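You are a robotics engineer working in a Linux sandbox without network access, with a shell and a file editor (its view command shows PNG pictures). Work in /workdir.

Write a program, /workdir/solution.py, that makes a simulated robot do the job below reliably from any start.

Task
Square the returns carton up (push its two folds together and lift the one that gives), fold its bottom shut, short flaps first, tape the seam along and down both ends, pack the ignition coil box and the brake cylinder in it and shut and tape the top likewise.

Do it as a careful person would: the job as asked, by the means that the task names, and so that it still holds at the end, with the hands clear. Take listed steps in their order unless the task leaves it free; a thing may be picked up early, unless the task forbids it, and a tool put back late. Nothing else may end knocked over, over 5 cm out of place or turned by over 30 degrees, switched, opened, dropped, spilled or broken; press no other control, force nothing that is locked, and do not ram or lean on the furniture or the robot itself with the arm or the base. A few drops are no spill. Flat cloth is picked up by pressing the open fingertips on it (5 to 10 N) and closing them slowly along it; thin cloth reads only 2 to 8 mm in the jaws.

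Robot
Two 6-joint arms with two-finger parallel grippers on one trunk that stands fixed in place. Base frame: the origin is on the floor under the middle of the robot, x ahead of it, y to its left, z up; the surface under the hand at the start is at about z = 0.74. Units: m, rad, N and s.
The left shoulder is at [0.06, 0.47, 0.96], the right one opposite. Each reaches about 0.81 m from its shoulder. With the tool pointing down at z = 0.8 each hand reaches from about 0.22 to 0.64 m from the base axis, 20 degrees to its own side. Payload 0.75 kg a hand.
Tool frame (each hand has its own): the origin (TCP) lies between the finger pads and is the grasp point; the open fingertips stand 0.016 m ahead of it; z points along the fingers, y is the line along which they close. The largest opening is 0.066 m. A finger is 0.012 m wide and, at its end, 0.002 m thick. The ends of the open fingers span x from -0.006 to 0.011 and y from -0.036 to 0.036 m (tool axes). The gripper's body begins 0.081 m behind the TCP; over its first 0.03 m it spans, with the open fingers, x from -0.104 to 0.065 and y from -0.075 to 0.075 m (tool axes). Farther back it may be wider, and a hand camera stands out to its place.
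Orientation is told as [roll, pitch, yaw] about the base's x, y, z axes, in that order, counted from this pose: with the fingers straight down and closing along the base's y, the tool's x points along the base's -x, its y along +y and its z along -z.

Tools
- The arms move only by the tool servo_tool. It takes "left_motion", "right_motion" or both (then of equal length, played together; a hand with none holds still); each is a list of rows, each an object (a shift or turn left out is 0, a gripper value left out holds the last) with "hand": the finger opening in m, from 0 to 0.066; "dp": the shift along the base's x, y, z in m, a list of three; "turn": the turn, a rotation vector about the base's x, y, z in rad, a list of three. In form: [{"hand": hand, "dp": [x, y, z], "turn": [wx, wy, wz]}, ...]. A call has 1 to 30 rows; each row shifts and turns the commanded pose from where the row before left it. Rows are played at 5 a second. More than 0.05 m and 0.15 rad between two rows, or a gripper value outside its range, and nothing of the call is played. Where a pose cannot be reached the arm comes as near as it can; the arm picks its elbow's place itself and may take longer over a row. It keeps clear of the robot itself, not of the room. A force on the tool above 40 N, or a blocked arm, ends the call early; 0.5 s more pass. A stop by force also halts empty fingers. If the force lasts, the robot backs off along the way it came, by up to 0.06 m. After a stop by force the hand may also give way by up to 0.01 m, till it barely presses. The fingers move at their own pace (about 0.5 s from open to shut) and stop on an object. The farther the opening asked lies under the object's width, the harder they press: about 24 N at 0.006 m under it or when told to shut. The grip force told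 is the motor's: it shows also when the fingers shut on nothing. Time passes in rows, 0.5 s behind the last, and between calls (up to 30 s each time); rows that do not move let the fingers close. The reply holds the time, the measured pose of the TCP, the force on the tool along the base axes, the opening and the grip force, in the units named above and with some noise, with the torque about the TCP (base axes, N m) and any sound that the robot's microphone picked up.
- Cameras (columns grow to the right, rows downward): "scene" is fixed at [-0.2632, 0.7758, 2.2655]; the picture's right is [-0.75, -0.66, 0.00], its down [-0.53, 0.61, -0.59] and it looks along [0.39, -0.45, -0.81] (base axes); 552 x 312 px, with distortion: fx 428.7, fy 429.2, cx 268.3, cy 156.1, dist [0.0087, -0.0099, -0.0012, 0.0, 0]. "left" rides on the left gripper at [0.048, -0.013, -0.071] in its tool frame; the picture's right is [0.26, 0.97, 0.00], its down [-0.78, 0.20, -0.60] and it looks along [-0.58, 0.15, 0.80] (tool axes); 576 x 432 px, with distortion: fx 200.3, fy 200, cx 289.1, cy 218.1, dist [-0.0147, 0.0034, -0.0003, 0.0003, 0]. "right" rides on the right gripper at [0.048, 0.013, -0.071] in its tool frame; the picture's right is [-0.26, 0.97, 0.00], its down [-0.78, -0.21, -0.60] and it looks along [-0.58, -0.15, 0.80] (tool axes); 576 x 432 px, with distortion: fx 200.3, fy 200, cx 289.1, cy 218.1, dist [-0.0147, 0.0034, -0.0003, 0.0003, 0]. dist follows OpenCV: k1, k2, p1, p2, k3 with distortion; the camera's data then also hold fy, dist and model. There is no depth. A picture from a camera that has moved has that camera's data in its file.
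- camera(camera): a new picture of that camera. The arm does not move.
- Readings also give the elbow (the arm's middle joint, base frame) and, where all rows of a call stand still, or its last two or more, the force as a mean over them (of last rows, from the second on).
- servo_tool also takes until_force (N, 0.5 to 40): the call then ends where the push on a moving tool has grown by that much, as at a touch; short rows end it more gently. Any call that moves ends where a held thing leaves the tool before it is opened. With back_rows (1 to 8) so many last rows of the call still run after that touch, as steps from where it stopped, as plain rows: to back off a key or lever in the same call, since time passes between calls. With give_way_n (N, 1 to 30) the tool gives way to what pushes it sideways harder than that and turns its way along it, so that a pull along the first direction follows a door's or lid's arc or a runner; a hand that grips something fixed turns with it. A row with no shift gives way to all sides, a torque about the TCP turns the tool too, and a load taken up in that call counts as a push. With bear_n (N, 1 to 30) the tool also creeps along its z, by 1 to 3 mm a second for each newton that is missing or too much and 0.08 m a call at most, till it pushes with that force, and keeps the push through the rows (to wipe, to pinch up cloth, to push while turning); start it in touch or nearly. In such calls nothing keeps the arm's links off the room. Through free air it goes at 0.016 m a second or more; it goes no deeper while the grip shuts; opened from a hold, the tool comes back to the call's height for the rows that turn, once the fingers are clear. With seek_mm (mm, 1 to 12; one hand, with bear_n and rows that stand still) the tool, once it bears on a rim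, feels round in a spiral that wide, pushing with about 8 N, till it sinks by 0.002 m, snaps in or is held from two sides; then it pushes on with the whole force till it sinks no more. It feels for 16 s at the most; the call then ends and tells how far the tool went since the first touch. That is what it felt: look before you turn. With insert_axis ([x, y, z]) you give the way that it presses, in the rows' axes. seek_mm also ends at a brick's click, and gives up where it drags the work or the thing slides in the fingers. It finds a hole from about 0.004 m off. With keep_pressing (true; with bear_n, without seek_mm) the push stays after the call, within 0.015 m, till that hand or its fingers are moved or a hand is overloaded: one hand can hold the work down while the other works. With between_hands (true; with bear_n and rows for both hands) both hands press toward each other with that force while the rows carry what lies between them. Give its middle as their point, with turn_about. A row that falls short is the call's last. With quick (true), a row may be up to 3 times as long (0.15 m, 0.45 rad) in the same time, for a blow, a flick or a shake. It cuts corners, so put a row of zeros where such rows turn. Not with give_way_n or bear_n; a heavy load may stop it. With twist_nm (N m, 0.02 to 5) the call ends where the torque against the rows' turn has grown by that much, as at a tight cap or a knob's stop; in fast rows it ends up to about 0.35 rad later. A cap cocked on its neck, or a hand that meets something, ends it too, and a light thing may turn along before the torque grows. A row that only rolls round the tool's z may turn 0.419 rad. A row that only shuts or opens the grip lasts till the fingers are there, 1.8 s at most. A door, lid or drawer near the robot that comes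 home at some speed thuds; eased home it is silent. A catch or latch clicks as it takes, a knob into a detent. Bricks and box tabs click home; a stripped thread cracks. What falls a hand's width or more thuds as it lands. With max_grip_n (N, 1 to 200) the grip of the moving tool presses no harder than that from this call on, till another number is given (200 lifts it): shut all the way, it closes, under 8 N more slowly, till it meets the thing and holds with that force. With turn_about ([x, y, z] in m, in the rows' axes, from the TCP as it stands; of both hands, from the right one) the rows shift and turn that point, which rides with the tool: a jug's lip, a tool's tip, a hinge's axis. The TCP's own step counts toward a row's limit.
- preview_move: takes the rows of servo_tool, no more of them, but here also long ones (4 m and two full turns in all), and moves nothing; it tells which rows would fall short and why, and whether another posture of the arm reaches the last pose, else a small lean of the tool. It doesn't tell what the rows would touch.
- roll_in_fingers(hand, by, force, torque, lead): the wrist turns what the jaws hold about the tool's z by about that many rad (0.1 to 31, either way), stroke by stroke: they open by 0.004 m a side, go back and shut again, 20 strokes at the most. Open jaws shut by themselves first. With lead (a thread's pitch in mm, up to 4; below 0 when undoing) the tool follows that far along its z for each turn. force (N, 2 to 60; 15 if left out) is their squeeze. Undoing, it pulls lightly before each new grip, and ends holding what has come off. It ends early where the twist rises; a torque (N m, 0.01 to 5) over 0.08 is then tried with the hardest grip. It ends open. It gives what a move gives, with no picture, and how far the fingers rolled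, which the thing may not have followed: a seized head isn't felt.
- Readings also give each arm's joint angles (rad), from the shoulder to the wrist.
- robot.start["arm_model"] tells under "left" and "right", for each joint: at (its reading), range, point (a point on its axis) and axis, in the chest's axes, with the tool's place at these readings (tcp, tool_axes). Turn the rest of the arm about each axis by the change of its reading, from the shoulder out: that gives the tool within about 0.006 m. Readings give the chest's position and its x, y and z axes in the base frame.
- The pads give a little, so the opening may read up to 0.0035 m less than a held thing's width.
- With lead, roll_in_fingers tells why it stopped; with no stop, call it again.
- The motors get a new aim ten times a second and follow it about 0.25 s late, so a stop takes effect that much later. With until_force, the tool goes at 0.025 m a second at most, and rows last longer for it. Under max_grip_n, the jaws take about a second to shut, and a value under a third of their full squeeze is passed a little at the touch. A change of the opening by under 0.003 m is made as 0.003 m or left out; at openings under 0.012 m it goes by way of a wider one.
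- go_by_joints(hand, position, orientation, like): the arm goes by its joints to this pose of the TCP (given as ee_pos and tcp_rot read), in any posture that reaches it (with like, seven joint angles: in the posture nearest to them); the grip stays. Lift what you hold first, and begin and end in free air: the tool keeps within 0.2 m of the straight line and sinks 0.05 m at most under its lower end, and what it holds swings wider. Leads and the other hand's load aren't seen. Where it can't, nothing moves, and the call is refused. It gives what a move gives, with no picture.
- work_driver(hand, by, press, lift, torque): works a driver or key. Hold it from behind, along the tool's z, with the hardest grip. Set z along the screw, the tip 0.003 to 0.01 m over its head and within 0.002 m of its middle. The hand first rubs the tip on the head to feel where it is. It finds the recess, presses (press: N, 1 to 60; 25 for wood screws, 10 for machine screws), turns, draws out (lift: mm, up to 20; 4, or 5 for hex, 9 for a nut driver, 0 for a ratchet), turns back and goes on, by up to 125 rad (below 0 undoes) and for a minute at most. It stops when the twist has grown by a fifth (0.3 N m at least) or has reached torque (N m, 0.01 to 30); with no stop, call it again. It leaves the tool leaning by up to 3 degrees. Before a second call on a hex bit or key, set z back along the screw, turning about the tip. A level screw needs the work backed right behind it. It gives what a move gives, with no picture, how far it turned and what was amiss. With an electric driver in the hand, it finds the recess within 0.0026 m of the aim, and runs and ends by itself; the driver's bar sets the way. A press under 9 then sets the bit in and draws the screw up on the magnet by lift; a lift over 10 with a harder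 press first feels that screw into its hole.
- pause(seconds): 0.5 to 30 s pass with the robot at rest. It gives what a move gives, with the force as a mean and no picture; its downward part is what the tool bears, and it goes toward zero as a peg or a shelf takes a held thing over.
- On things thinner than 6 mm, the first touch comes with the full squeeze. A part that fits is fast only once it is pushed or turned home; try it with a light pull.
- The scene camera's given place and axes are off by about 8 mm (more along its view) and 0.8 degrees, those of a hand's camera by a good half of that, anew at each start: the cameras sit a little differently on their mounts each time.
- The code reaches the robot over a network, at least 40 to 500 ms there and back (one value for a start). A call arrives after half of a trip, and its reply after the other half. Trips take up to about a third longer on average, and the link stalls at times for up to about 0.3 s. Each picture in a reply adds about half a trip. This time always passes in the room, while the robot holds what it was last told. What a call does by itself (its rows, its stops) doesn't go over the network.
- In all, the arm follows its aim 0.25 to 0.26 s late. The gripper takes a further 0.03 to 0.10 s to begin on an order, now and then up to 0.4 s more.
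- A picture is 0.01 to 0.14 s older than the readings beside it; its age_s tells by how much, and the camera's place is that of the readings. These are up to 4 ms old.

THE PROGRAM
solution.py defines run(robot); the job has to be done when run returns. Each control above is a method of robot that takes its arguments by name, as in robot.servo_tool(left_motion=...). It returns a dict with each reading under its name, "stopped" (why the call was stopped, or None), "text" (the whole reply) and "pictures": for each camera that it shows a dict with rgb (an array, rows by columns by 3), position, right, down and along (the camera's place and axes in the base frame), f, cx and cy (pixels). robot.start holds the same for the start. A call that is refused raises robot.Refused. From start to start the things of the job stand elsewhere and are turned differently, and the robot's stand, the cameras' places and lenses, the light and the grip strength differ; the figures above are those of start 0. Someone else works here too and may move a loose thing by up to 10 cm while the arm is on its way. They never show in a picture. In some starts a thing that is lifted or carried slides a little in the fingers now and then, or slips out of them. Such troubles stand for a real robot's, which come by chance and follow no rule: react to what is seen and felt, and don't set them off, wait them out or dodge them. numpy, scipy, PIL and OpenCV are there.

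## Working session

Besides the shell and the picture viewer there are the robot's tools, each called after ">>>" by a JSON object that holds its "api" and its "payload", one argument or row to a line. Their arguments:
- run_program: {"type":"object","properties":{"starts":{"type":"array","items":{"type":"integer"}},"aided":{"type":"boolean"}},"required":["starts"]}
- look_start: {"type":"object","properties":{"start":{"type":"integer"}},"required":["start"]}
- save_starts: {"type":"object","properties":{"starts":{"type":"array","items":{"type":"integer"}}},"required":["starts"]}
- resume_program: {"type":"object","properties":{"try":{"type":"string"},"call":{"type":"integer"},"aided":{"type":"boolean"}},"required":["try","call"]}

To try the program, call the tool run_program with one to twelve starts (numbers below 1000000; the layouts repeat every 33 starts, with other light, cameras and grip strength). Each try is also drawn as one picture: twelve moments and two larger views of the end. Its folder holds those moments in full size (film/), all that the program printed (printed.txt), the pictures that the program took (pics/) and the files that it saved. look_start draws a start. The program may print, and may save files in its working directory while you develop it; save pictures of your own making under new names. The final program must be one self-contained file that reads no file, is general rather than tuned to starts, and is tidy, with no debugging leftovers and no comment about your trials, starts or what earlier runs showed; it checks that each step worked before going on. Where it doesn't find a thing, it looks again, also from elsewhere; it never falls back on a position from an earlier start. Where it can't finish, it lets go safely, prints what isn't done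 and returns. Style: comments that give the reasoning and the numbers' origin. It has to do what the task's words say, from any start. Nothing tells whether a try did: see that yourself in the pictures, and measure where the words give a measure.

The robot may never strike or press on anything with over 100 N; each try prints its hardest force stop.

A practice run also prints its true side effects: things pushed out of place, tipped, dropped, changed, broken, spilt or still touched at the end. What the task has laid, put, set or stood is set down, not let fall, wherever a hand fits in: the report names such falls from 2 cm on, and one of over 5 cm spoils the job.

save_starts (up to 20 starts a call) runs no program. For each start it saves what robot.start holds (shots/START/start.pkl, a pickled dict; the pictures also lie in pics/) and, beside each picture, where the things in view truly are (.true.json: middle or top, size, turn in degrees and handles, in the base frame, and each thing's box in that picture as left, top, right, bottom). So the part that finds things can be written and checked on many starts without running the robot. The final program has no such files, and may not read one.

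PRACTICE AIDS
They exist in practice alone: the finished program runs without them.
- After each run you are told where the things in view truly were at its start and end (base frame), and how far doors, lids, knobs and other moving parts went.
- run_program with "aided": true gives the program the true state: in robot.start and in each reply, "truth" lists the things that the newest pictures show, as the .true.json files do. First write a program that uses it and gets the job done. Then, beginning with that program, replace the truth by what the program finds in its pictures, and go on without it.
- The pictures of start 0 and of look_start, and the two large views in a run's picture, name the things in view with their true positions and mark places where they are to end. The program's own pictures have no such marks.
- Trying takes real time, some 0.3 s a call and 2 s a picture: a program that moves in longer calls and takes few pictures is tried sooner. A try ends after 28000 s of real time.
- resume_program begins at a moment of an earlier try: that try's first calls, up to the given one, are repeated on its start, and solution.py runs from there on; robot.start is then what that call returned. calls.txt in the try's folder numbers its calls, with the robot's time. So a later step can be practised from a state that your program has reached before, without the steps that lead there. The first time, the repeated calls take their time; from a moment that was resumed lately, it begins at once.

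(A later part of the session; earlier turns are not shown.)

```bash
cd /workdir; ls; ls src dev; wc -l src/*.py
```

```text
__pycache__
dev
pics
runs
shots
solution.py
src
start0
view
dev:
a.py
b.sh
bot.py
c.py
cal.pkl
col.py
crop.py
dbg.py
dry.py
env.py
eye.py
fake.py
gunlib.py
harness.py
kin.py
l.sh
lib.py
m1.py
m2.py
m3.py
mk.py
mo.py
mont.py
pics.py
show.sh
sq0.py
t1.py
t10.py
t11.py
t12.py
t13.py
t14.py
t15.py
t16.py
t17.py
t18.py
t19.py
t2.py
t20.py
t21.py
t22.py
t23.py
t24.py
t25.py
t26.py
t27.py
t28.py
t29.py
t3.py
t30.py
t31.py
t32.py
t33.py
t4.py
t5.py
t6.py
t7.py
t8.py
t9.py
up.py
vis.py

src:
p1_arm.py
p2_eye.py
p3_base.py
p4_job.py
  301 src/p1_arm.py
  245 src/p2_eye.py
  155 src/p3_base.py
   39 src/p4_job.py
  740 total
```

```bash
cd /workdir; cat src/p1_arm.py
```

```text
import itertools
import math

import cv2
import numpy as np
from scipy.ndimage import map_coordinates
from scipy.optimize import least_squares
from scipy.spatial.transform import Rotation

# ---------------------------------------------------------------------------------------------- geometry

rad, norm = np.radians, np.linalg.norm


def V(*values):
    return np.array(values, float)


X, Y, Z = np.eye(3)
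DOWN = np.diag([-1., 1, -1])  # the tool's axes at roll = pitch = yaw = 0


def unit(v):
    return v / norm(v)


def turn(w):
    return cv2.Rodrigues(np.array(w, float))[0]


def turn_between(A, B):
    return Rotation.from_matrix(B @ A.T).as_rotvec()


def about(axis, degrees):
    return turn(axis * rad(degrees))


def heading(azimuth, elevation):
    """The unit vector with these angles in degrees: azimuth from x toward y, elevation upward."""
    a, e = rad(azimuth), rad(elevation)
    return V(math.cos(a) * math.cos(e), math.sin(a) * math.cos(e), math.sin(e))


def frame(z, x):
    """Axes with this z, and with an x as near to the given one as can be."""
    z = unit(z)
    x = unit(x - z * (x @ z))
    return np.column_stack([x, np.cross(z, x), z])


def between(a, b, share):
    """A pose is a pair (place, axes)."""
    return a[0] + (b[0] - a[0]) * share, turn(turn_between(a[1], b[1]) * share) @ a[1]


def shifted(pose, shift):
    return pose[0] + shift, pose[1]


def backed(pose, distance):
    return shifted(pose, -distance * pose[1][:, 2])


def steps_needed(a, b, shift, angle):
    return int(max(norm(b[0] - a[0]) / shift, norm(turn_between(a[1], b[1])) / angle)) + 1


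def stack(rows):
    return tuple(np.array(column) for column in zip(*rows))


def box_distance(points, boxes):
    """From each point to each box. Boxes are (middles, axes, half sizes)."""
    middle, axes, half = boxes
    out = abs(np.einsum('nbi,bij->nbj', points[:, None] - middle, axes)) - half
    return norm(np.maximum(out, 0), axis=2) + np.minimum(out.max(2), 0)


class Trouble(Exception):
    """A step did not work; the text says what is not done."""


# ---------------------------------------------------------------------------------------------- one arm

LEFT, RIGHT = 'left', 'right'
SIDE = {LEFT: 1, RIGHT: -1}
TIP, OPEN = .016, .066
# Link lengths and joint ranges as in robot.start['arm_model']. The third of the seven readings never moves.
UPPER, UPPER_BEND, FORE, HAND = math.hypot(.3, .05955), math.atan2(.05955, .3), .3, .1999
Q_MIN, Q_MAX = V(-3.054, -1.815, .035, -3.054, -1.832, -3.054), V(3.054, 1.221, 3.106, 3.054, 2.199, 3.054)


class Arm:
    """Kinematics. 'Told' poses are what the motors say; true ones include the errors found by calibrate()."""

    # How large the errors may be: joint zeros, shoulder shift and tilt, camera shift and turn on its mount.
    SPREAD = V(.012, .012, .012, .04, .02, .05, *[.004] * 3, *[.005] * 3, *[.005] * 3, *[.007] * 3)

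    STIFFNESS = V(130, 130, 130, 25, 25, 25)  # N m a rad, from the forces read at known lags

    def __init__(self, hand):
        self.side = SIDE[hand]
        self.shoulder = V(.06, .47 * self.side, .96)
        self.error = np.zeros(18)

    def links(self, q):
        """The told TCP, tool axes, elbow and wrist."""
        m = -self.side
        base = turn(Z * m * q[0])
        elbow = self.shoulder + base @ V(math.sin(q[1] + UPPER_BEND), 0, math.cos(q[1] + UPPER_BEND)) * UPPER
        fore = base @ turn(Y * (q[1] + q[2]))
        wrist = elbow + fore[:, 2] * FORE
        R = fore @ turn(Z * m * q[3]) @ turn(Y * q[4]) @ turn(Z * m * q[5])
        return wrist + R[:, 2] * HAND, R, elbow, wrist

    def told(self, q):
        return self.links(q)[:2]

    def true(self, q, error=None):
        e = self.error if error is None else error
        p, R = self.told(q + e[:6])
        tilt = turn(e[9:12])
        return self.shoulder + e[6:9] + tilt @ (p - self.shoulder), tilt @ R

    def camera(self, q, mount, error=None):
        e = self.error if error is None else error
        p, R = self.true(q, e)
        return p + R @ (mount[0] + e[12:15]), R @ turn(e[15:18]) @ mount[1]

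    def joints(self, pose):
        """The readings that put the tool truly at this pose, or None. The wrist always stays bent the way it
        starts, as the servo cannot pass through a straight wrist."""
        m, back = -self.side, turn(-self.error[9:12])
        R = back @ pose[1]
        w = back @ (pose[0] - self.shoulder - self.error[6:9]) - R[:, 2] * HAND
        d = norm(w)
        if not .1 < d < UPPER + FORE - .002:
            return None
        swing, slope = math.atan2(w[1], w[0]), math.atan2(math.hypot(w[0], w[1]), w[2])
        upper = slope - math.acos((UPPER ** 2 + d ** 2 - FORE ** 2) / (2 * UPPER * d))
        fore = slope + math.acos((FORE ** 2 + d ** 2 - UPPER ** 2) / (2 * FORE * d))
        W = (turn(Z * swing) @ turn(Y * fore)).T @ R
        q = V(m * swing, upper - UPPER_BEND, fore - upper + UPPER_BEND, m * math.atan2(W[1, 2], W[0, 2]),
              math.acos(np.clip(W[2, 2], -1, 1)), m * math.atan2(W[2, 1], -W[2, 0])) - self.error[:6]
        return q if (q > Q_MIN + .02).all() and (q < Q_MAX - .02).all() and q[2] > .4 and q[4] > .08 else None

    def give(self, q):
        """How far each joint sags below its command and how far friction lets it trail (rad). Both grow with
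        the weight's lever; the factors are a fit of readings against commands in free air."""
        p, _, elbow, wrist = self.links(q)
        outward = heading(np.degrees(-self.side * q[0]), 0)
        e, w, t = ((point - self.shoulder) @ outward for point in (elbow, wrist, p))
        lever = .8 * e + 1.2 * w + .4 * t
        sag = V(0, .0223 * lever, .0168 * (w - e + .4 * (t - e)), 0, .0075 * (t - w), 0)
        return sag, V(.0028, .003 + .0127 * abs(lever), .0071, .0023, .0033, 0)

    def yielding(self, q, force, point):
        """How far the joints' springs bend when the tool pushes with this force at this point of its own."""
        def place(q):
            p, R = self.told(q)
            return p + R @ point
        return (np.array([place(q + 1e-4 * d) for d in np.eye(6)]) - place(q)) @ force / 1e-4 / self.STIFFNESS

    def balls(self, q, width):
        """Balls (middles, radii) that fill the gripper and the forearm."""
        p, R = self.true(q)
        _, _, elbow, wrist = self.links(q + self.error[:6])
        rows = [(0, s * (width / 2 + y), z, r) for s in (1, -1)
                for y, z, r in ((0, .010, .006), (.003, -.004, .011), (.007, -.024, .018), (.01, -.055, .027))]
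        rows += [(0, y, -.096, .022) for y in (-.056, -.02, .02, .056)] + [(0, 0, z, .04) for z in (-.13, -.17, -.21)]
        rows += [(-.045, 0, -.122, .034), (-.075, 0, -.122, .034), (.048, -.013 * self.side, -.09, .022)]
        rows = np.array(rows)
        fore = np.linspace(wrist, elbow, 7)[1:]
        return np.vstack([p + rows[:, :3] @ R.T, fore]), np.r_[rows[:, 3], [.045] * 6]


# ---------------------------------------------------------------------------------------------- both arms

class Hands:
    """Moves the tools along true poses. The servo takes steps from its last command, so that command is kept
    here (sent), beside the pose that is wanted (aim). The joints are springs: the lag of the tool behind its
    aim tells how hard it presses, about 1.2 N a mm downward and 0.6 N a mm sideways."""

    def __init__(self, robot):
        self.robot, self.reply = robot, robot.start
        self.arm = {h: Arm(h) for h in SIDE}
        self.q, self.lead, self.sent, self.aim, self.push, self.heard = {}, {}, {}, {}, {}, ''
        self.nose = {h: Z * TIP for h in SIDE}  # the point that pushes, in the tool's axes
        for h in SIDE:
            self.take_over(h)

    def joints(self, h):
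        return np.delete(self.reply[h + '_joint angles'], 2)

    def pose(self, h):
        return self.arm[h].true(self.joints(h))

    def width(self, h):
        return self.reply[h + '_width']

    def lag(self, h):
        return self.pose(h)[0] - self.aim[h][0]

    def take_over(self, h, stopped=False):
        """Goes on from where the arm is. A stop sets the command there too; else it lies above by the sag."""
        arm, q = self.arm[h], self.joints(h)
        self.q[h], self.aim[h], self.lead[h], self.push[h] = q, self.pose(h), np.zeros(6), np.zeros(3)
        self.sent[h] = arm.told(q if stopped else q - arm.give(q)[0])

    def call(self, tool, **arguments):
        reply = getattr(self.robot, tool)(**arguments)
        if tool != 'camera':  # a picture comes without readings
            self.reply, self.heard = reply, self.heard + reply['text']
        return reply

    def commands(self, h, path, push):
        """For each pose the command that gets the tool there against sag and friction, while its push goes
        evenly over into the given one."""
        arm, q, lead, out = self.arm[h], self.q[h], self.lead[h], []
        for pose, force in zip(path, np.linspace(self.push[h], push, len(path) + 1)[1:]):
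            new = arm.joints(pose)
            if new is None or abs(new - q).max() > 1.2:
                raise Trouble(f'the {h} hand cannot reach {np.round(pose[0], 2)}')
            sag, friction = arm.give(new)
            q, lead = new, np.clip(lead + 6 * (new - q), -friction, friction)
            bend = arm.yielding(q, force, self.nose[h]) if force.any() else 0
            out.append((arm.told(q + lead - sag + bend), q, lead, pose, force))
        return out

    def play(self, paths, grip=None, push=None, free=False, **options):
        """Plays the hands' paths in step. free says that they end touching nothing, so that what lag is left
        can be taken out of the next command."""
        count = max(map(len, paths.values()))
        push = {h: np.zeros(3) if free else self.push[h] for h in paths} | (push or {})
        plans = {h: self.commands(h, path + path[-1:] * (count - len(path)), push[h]) for h, path in paths.items()}
        rows, last = {h: [] for h in paths}, dict(self.sent)
        for i in range(count):
            n = max(steps_needed(last[h], plans[h][i][0], .048, .145) for h in paths)  # a row's limits
            for h in paths:
                rows[h] += [(between(last[h], plans[h][i][0], (k + 1) / n), *plans[h][i][1:]) for k in range(n)]
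                last[h] = plans[h][i][0]
        for first in range(0, len(rows[h]), 30):
            motions = {}
            for h in paths:
                motion = motions[h + '_motion'] = []
                for command, self.q[h], self.lead[h], self.aim[h], self.push[h] in rows[h][first:first + 30]:
                    motion.append({'dp': (command[0] - self.sent[h][0]).tolist(),
                                   'turn': turn_between(self.sent[h][1], command[1]).tolist()})
                    self.sent[h] = command
                if grip and h in grip and first == 0:
                    motion[0]['hand'] = float(grip[h])
            reply = self.call('servo_tool', **motions, **options)
            if reply['stopped'] or 'as far as the arm can' in reply['text']:
                for h in SIDE if reply['stopped'] else paths:
                    self.take_over(h, bool(reply['stopped']))
                raise Trouble(f"a move was cut short ({reply['stopped'] or 'out of reach'})")
        for h in paths if free else ():
            off = turn_between(self.aim[h][1], self.pose(h)[1])
            self.sent[h] = self.sent[h][0] + .7 * self.lag(h), turn(.7 * off) @ self.sent[h][1]

    def through(self, ways, step=.03, **options):
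        """Straight lines through each hand's poses, at most step a row."""
        paths = {h: [self.aim[h]] for h in ways}
        for i in range(max(map(len, ways.values()))):
            ends = {h: (paths[h][-1], way[min(i, len(way) - 1)]) for h, way in ways.items()}
            n = max(steps_needed(a, b, step, min(.12, 8 * step)) for a, b in ends.values())
            for h, (a, b) in ends.items():
                paths[h] += [between(a, b, (k + 1) / n) for k in range(n)]
        self.play({h: path[1:] for h, path in paths.items()}, **options)

    def to(self, poses, step=.03, **options):
        self.through({h: [pose] for h, pose in poses.items()}, step, **options)

    def by(self, shifts, step=.03, **options):
        self.to({h: shifted(self.aim[h], shift) for h, shift in shifts.items()}, step, **options)

    def hold(self, hands, rows=2, **options):
        self.play({h: [self.aim[h]] * rows for h in hands}, **options)

    def grip(self, widths, rows=3, **options):
        self.hold(widths, rows, grip=widths, **options)

    def press(self, push, rows=4):
        self.hold(push, rows, push=push)

    def settle(self, hands, within=.001):
        """Takes out what lag friction has left in free air."""
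        for _ in range(4):
            if max(norm(self.lag(h)) for h in hands) > within:
                self.hold(hands, 1, free=True)

    def sweep(self, h, start, end):
        """Joint angles evenly from start to end, close enough for one row each."""
        n = 1 + int(abs(end - start).max() / .13)
        while True:
            qs = np.linspace(start, end, n + 1)
            poses = [self.arm[h].told(q) for q in qs]
            if all(steps_needed(a, b, .04, .135) == 1 for a, b in zip(poses, poses[1:])):
                return list(qs[1:])
            n += 1 + n // 5
```

```bash
cd /workdir; cat src/p2_eye.py
```

```text
# ---------------------------------------------------------------------------------------------- pictures

TABLE = .74


class View:
    """A picture with its lens. Its pose is the camera's place and its axes right, down, along."""

    def __init__(self, picture):
        self.rgb = picture['rgb']
        self.size = V(*self.rgb.shape[1::-1])
        self.pose = V(*picture['position']), np.column_stack([picture[k] for k in ('right', 'down', 'along')])
        self.focus, self.centre = V(picture['f'], picture.get('fy', picture['f'])), V(picture['cx'], picture['cy'])
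        self.distortion = V(*picture.get('dist', [0] * 5))
        self.hidden = []  # boxes that stand in the way
        # Ratios of the colours do not change with the light. log(red / green) is about -0.3 on the table,
        # 0 on the robot and 0.25 on cardboard; log(red / blue) is -0.1, 0.1 and 0.7.
        r, g, b = np.log(cv2.GaussianBlur(self.rgb.astype(np.float32), (0, 0), .8) + 4).transpose(2, 0, 1)
        self.red, self.yellow, self.light = r - g, g - b, (r + g + b) / 3
        self.card = np.clip((self.red + .3) / .5, 0, 1) * np.clip((r - b + .05) / .5, 0, 1)

    def pixels(self, points, pose=None):
        p, R = pose or self.pose
        d = (points - p) @ R
        x, y = (d[..., i] / np.maximum(d[..., 2], 1e-3) for i in (0, 1))
        k1, k2, p1, p2, k3 = self.distortion
        r = np.minimum(x * x + y * y, 5)
        gain = 1 + r * (k1 + r * (k2 + r * k3))
        bent = [x * gain + 2 * p1 * x * y + p2 * r, y * gain + 2 * p2 * x * y + p1 * r]
        return np.stack(bent, -1) * self.focus + self.centre

    def rays(self, uv, pose=None):
        flat = cv2.undistortPoints(((uv - self.centre) / self.focus).reshape(-1, 1, 2), np.eye(3), self.distortion)
        d = np.c_[flat[:, 0], np.ones(len(uv))] @ (pose or self.pose)[1].T
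        return d / norm(d, axis=1, keepdims=True)

    def shows(self, uv, margin=5):
        return ((uv > margin) & (uv < self.size - 1 - margin)).all(-1)

    def cover(self, boxes, shrink=4):
        """The pixels that the boxes cover, in a picture shrunk by that much."""
        middle, axes, half = boxes
        corners = middle[:, None] + np.einsum('bij,bcj->bci', axes, half[:, None] * CORNERS)
        ahead = ((corners - self.pose[0]) @ self.pose[1][:, 2]).max(1) > .01
        mask = np.zeros((self.size[::-1] // shrink).astype(int), np.uint8)
        for uv in np.clip((self.pixels(corners[ahead]) + .5) / shrink - .5, -2000, 2000):
            cv2.fillConvexPoly(mask, cv2.convexHull(np.int32(uv * 8)), 1, shift=3)
        return mask > 0

    def small(self, image, shrink=4):
        """The image shrunk, and zero where something stands in the way."""
        image = cv2.resize(np.float32(image), np.int32(self.size // shrink), interpolation=cv2.INTER_AREA)
        return image * ~self.cover(stack(self.hidden), shrink) if self.hidden else image


CORNERS = V(*itertools.product((-1, 1), repeat=3))


def sample(image, uv):
    return map_coordinates(image, [uv[..., 1], uv[..., 0]], order=1, mode='nearest')


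def cast(origin, rays, boxes):
    """How far each ray goes till it meets one of the boxes, and that face's outward normal."""
    middle, axes, half = boxes
    start, d = np.einsum('bi,bij->bj', origin - middle, axes), np.einsum('ni,bij->nbj', rays, axes) + 1e-9
    enter = -start / d - half / abs(d)
    t = enter.max(2)
    t = np.where((t < (-start / d + half / abs(d)).min(2)) & (t > 0), t, np.inf)
    i, box = np.arange(len(rays)), t.argmin(1)
    axis = enter[i, box].argmax(1)
    return t[i, box], -axes[box, :, axis] * np.sign(d[i, box, axis])[:, None]


def edge_points(halves):
    """Points every 11 mm along the boxes' long edges: the box, the place in shares of its half sizes, the axis."""
    return stack([(box, np.roll([t, a, b], axis), axis) for box, half in enumerate(halves)
                  for axis in np.flatnonzero(half > .011)
                  for t in np.linspace(-1, 1, 2 * int(half[axis] / .0055) + 1)[1::2]
                  for a in (1, -1) for b in (1, -1)])


def located(boxes, points, chosen):
    box, share = points[0][chosen], points[1][chosen]
    return boxes[0][box] + np.einsum('nij,nj->ni', boxes[1][box], share * boxes[2][box])


def outline(view, pose, boxes, points):
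    """The edge points that should show, their outward normals in the picture, and whether the room is behind
    them (else it is a board that faces another way)."""
    (box, share, axis), eye = points, pose[0]
    i = np.arange(len(box))
    P, R = located(boxes, points, i), boxes[1][box]
    one, other = (R[i, :, (axis + k) % 3] * share[i, (axis + k) % 3, None] for k in (1, 2))
    uv = view.pixels(P, pose)
    rim = ((eye - P) * one).sum(1) * ((eye - P) * other).sum(1) < 0
    k = np.flatnonzero(rim & view.shows(uv) & ((P - eye) @ pose[1][:, 2] > .03))
    if not len(k):
        return k, np.zeros((0, 2)), np.zeros(0, bool)
    P, uv = P[k], uv[k]
    normal = (view.pixels(P + 1e-3 * R[k, :, axis[k]], pose) - uv)[:, ::-1] * V(1, -1)
    normal *= np.sign(((view.pixels(P + 1e-4 * (one + other)[k], pose) - uv) * normal).sum(1))[:, None]
    normal /= norm(normal, axis=1, keepdims=True) + 1e-12
    depth = norm(P - eye, axis=1)
    within, beside, beyond = (cast(eye, view.rays(uv + step * normal, pose), boxes) for step in (-4, 1, 4))
    free = np.isinf(beside[0]) & np.isinf(beyond[0])
    crease = np.isfinite(within[0] + beside[0] + beyond[0]) & ((within[1] * beyond[1]).sum(1) < .8)
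    keep = (free | crease) & (cast(eye, (P - eye) / depth[:, None], boxes)[0] > depth - .0015)
    for step in (-5, 5) if view.hidden else ():
        keep &= cast(eye, view.rays(uv + step * normal, pose), stack(view.hidden))[0] > depth + .03
    return k[keep], normal[keep], free[keep]


def find_edges(view, uv, normal, free, reach):
    """How far out along each normal the edge really lies, and how well it shows (0: not at all). Against the
    room the cardboard's colour ends there; against another board the brightness changes."""
    steps = np.arange(-reach - 3., reach + 4)
    line, aside = uv[:, None] + steps[:, None] * normal[:, None], V(-1, 1) * normal[:, None, ::-1]
    card, light = (sum(sample(image, line + k * aside) for k in (-2, 0, 2)) / 3 for image in (view.card, view.light))
    fall = (card[:, :-6] + card[:, 1:-5] + 2 * card[:, 2:-4] - 2 * card[:, 4:-2] - card[:, 5:-1] - card[:, 6:]) / 4
    change = 4 * abs(light[:, 2:-4] - light[:, 4:-2]) * (np.minimum(card[:, :-6], card[:, 6:]) > .5)
    score, steps = np.where(free[:, None], fall, np.minimum(change, .5 + .1 * change)), steps[3:-3]
    i, j = np.arange(len(uv)), np.clip((score * (1 - .3 * (steps / reach) ** 2)).argmax(1), 1, len(steps) - 2)
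    before, peak, after = score[i, j - 1], score[i, j], score[i, j + 1]
    found = (peak >= np.maximum(before, after)) & (peak > .18)
    fine = found * .5 * (before - after) / np.minimum(before - 2 * peak + after, -1e-6)
    return steps[j] + fine, found * np.minimum(2 * peak, 1) * np.where(free, 1, .5)


def track(views, scene, guess, spread, reaches):
    """Fits scene(x) -> (boxes, the views' poses) to the edges in the views, looking for them within fewer pixels
    each round. The guess counts as right to within spread. Gives x, its uncertainty, and for each view whether
    each point of the outline against the room was found within 1.5 pixels."""
    x, points = guess.copy(), edge_points(scene(guess)[0][2])

    def misses(x):
        boxes, poses = scene(x)
        return [((view.pixels(located(boxes, points, k), pose) - uv) * normal).sum(1)
                for view, pose, (k, normal, uv, _, _) in zip(views, poses, edges)]

    for reach in reaches:
        (boxes, poses), edges = scene(x), []
        for view, pose in zip(views, poses):
            k, normal, free = outline(view, pose, boxes, points)
            uv = view.pixels(located(boxes, points, k), pose)
            offset, weight = find_edges(view, uv, normal, free, reach)
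            edges.append((k, normal, uv + offset[:, None] * normal, weight * (free | (reach <= 6)), free))
        weight, miss, step = np.concatenate([e[3] for e in edges]), np.concatenate(misses(x)), 0 * x
        J = np.column_stack([(np.concatenate(misses(x + 1e-3 * d)) - miss) / 1e-3 for d in np.diag(spread)])
        for scale in np.geomspace(reach / 2, max(.7, reach / 8), 5):  # Geman-McClure: far misses count little
            w = weight / (1 + ((miss + J @ step) / scale) ** 2) ** 2 / (2 + scale ** 2)
            information = J.T @ (w[:, None] * J) + np.eye(len(x))
            step = -np.linalg.solve(information, J.T @ (w * miss) + (x - guess) / spread)
        x = x + step * spread
    hits = [((abs(miss) < 1.5) & (e[3] > 0))[e[4]] for miss, e in zip(misses(x), edges)]
    TRACE(views, scene(x), points, edges, misses(x))
    return x, np.sqrt(np.diag(np.linalg.inv(information))) * spread, hits


def climb(score, x, steps, rounds=3):
    """Pattern search: goes by the steps while the score grows, then by half of them."""
    best = score(x)
    for _ in range(rounds):
        gained = True
        while gained:
            gained = False
            for step in np.vstack([steps, -steps]):
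                while (new := score(x + step)) > best:
                    x, best, gained = x + step, new, True
        steps = steps / 2
    return x, best


# ---------------------------------------------------------------------------------------------- the carton

# Inside length and width, thickness of the board, length of a flap, half the height of a wall; and how far
# the hinges of the long and the short flaps lie from the middle.
LONG, SHORT, BOARD, FLAP, HALF = .24, .17, .004, .085, .0505
HINGE = (.051, .047)
FAR, R_END, NEAR, L_END = range(4)  # the walls of the standing carton; lying, the first is on the table


class Carton:
    """Four walls on a parallelogram, and a flap on both ends of each. The state is x, y, z of the middle, yaw,
    the angle at the folds (90 when square) and the angles of the flaps at the lower or near end and at the upper
    or far end (0 in line with the wall, 90 shut), in m and degrees."""

    def __init__(self, x, y, yaw, standing=False, fold=2., lower=0, upper=0):
        self.standing = standing
        self.state = V(x, y, TABLE + HINGE[0] + FLAP * math.cos(rad(np.max(lower))), yaw, fold, *[0] * 8)
        self.state[5:9], self.state[9:] = lower, upper
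        if np.min(lower) > 80:
            self.state[2] = TABLE + HINGE[0] + BOARD / 2

    def pose(self, state=None):
        """The middle, and axes that are the base's turned by the yaw."""
        x, y, z, yaw, fold = (self.state if state is None else state)[:5]
        return V(x, y, z if self.standing else TABLE + BOARD + SHORT / 2 * math.sin(rad(fold))), about(Z, yaw)

    def boards(self, state=None):
        state = self.state if state is None else state
        fold, flaps = rad(state[4]), rad(state[5:]).reshape(2, 4)
        rise = SHORT / 2 * V(0, -math.cos(fold), math.sin(fold))
        corners, out = [Y * LONG / 2 - rise, -Y * LONG / 2 - rise, -Y * LONG / 2 + rise, Y * LONG / 2 + rise], []
        for i in range(4):
            a, b = corners[i], corners[(i + 1) % 4]
            half, along = norm(b - a) / 2, unit(b - a)
            normal = V(0, -along[2], along[1])
            middle = (a + b + normal * BOARD) / 2
            out.append((middle, (X, along, normal), (HALF, half, BOARD / 2)))
            for end, angle in zip((-X, X), flaps[:, i]):
                u, n = end * math.cos(angle) - normal * math.sin(angle), end * math.sin(angle) + normal * math.cos(angle)
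                out.append((middle + end * HINGE[i % 2] + u * FLAP / 2, (u, along, n),
                            (FLAP / 2, half - (.001, .003)[i % 2], BOARD / 2)))
        (middle, axes, half), (p, R) = stack(out), self.pose(state)
        R = R @ about(Y, -90) if self.standing else R
        return p + middle @ R.T, R @ axes.transpose(0, 2, 1), half

    def search(self, views, span):
        """Moves the model, within span (m, m, degrees), to where it covers most cardboard and least else."""
        gains = [view.small(np.clip(4 * view.card - 2.4, -1, 1)) for view in views]
        (middle, axes, half), (p, _) = self.boards(), self.pose()

        def score(d):
            R = about(Z, d[2])
            boxes = p + V(d[0], d[1], 0) + (middle - p) @ R.T, R @ axes, half
            return sum(gain[view.cover(boxes)].sum() for view, gain in zip(views, gains))

        steps = V(.05, .05, 20)
        grid = itertools.product(*(np.arange(-(s // d), s // d + 1) * d for s, d in zip(span, steps)))
        self.state[[0, 1, 3]] += climb(score, V(*max(grid, key=score)), np.diag(steps / 2), 4)[0]

    def fit(self, views, spread, slack=(.0015, .003), reaches=(14, 10, 6, 4, 3, 3)):
        """Fits the state to the views' edges; each camera may be off by slack (m, rad). Gives the share of the
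        outline that was found, and the number of points found."""
        def scene(x):
            errors = x[13:].reshape(-1, 6)
            return self.boards(x[:13]), [(v.pose[0] + e[:3], turn(e[3:]) @ v.pose[1]) for v, e in zip(views, errors)]

        x, doubt, hits = track(views, scene, np.r_[self.state, np.zeros(6 * len(views))],
                               np.r_[np.maximum(spread, 1e-6), np.tile(np.repeat(slack, 3), len(views))], reaches)
        self.state, self.doubt, hits = x[:13], doubt[:13], np.concatenate(hits)
        return hits.sum() / max(len(hits), 1), hits.sum()
```

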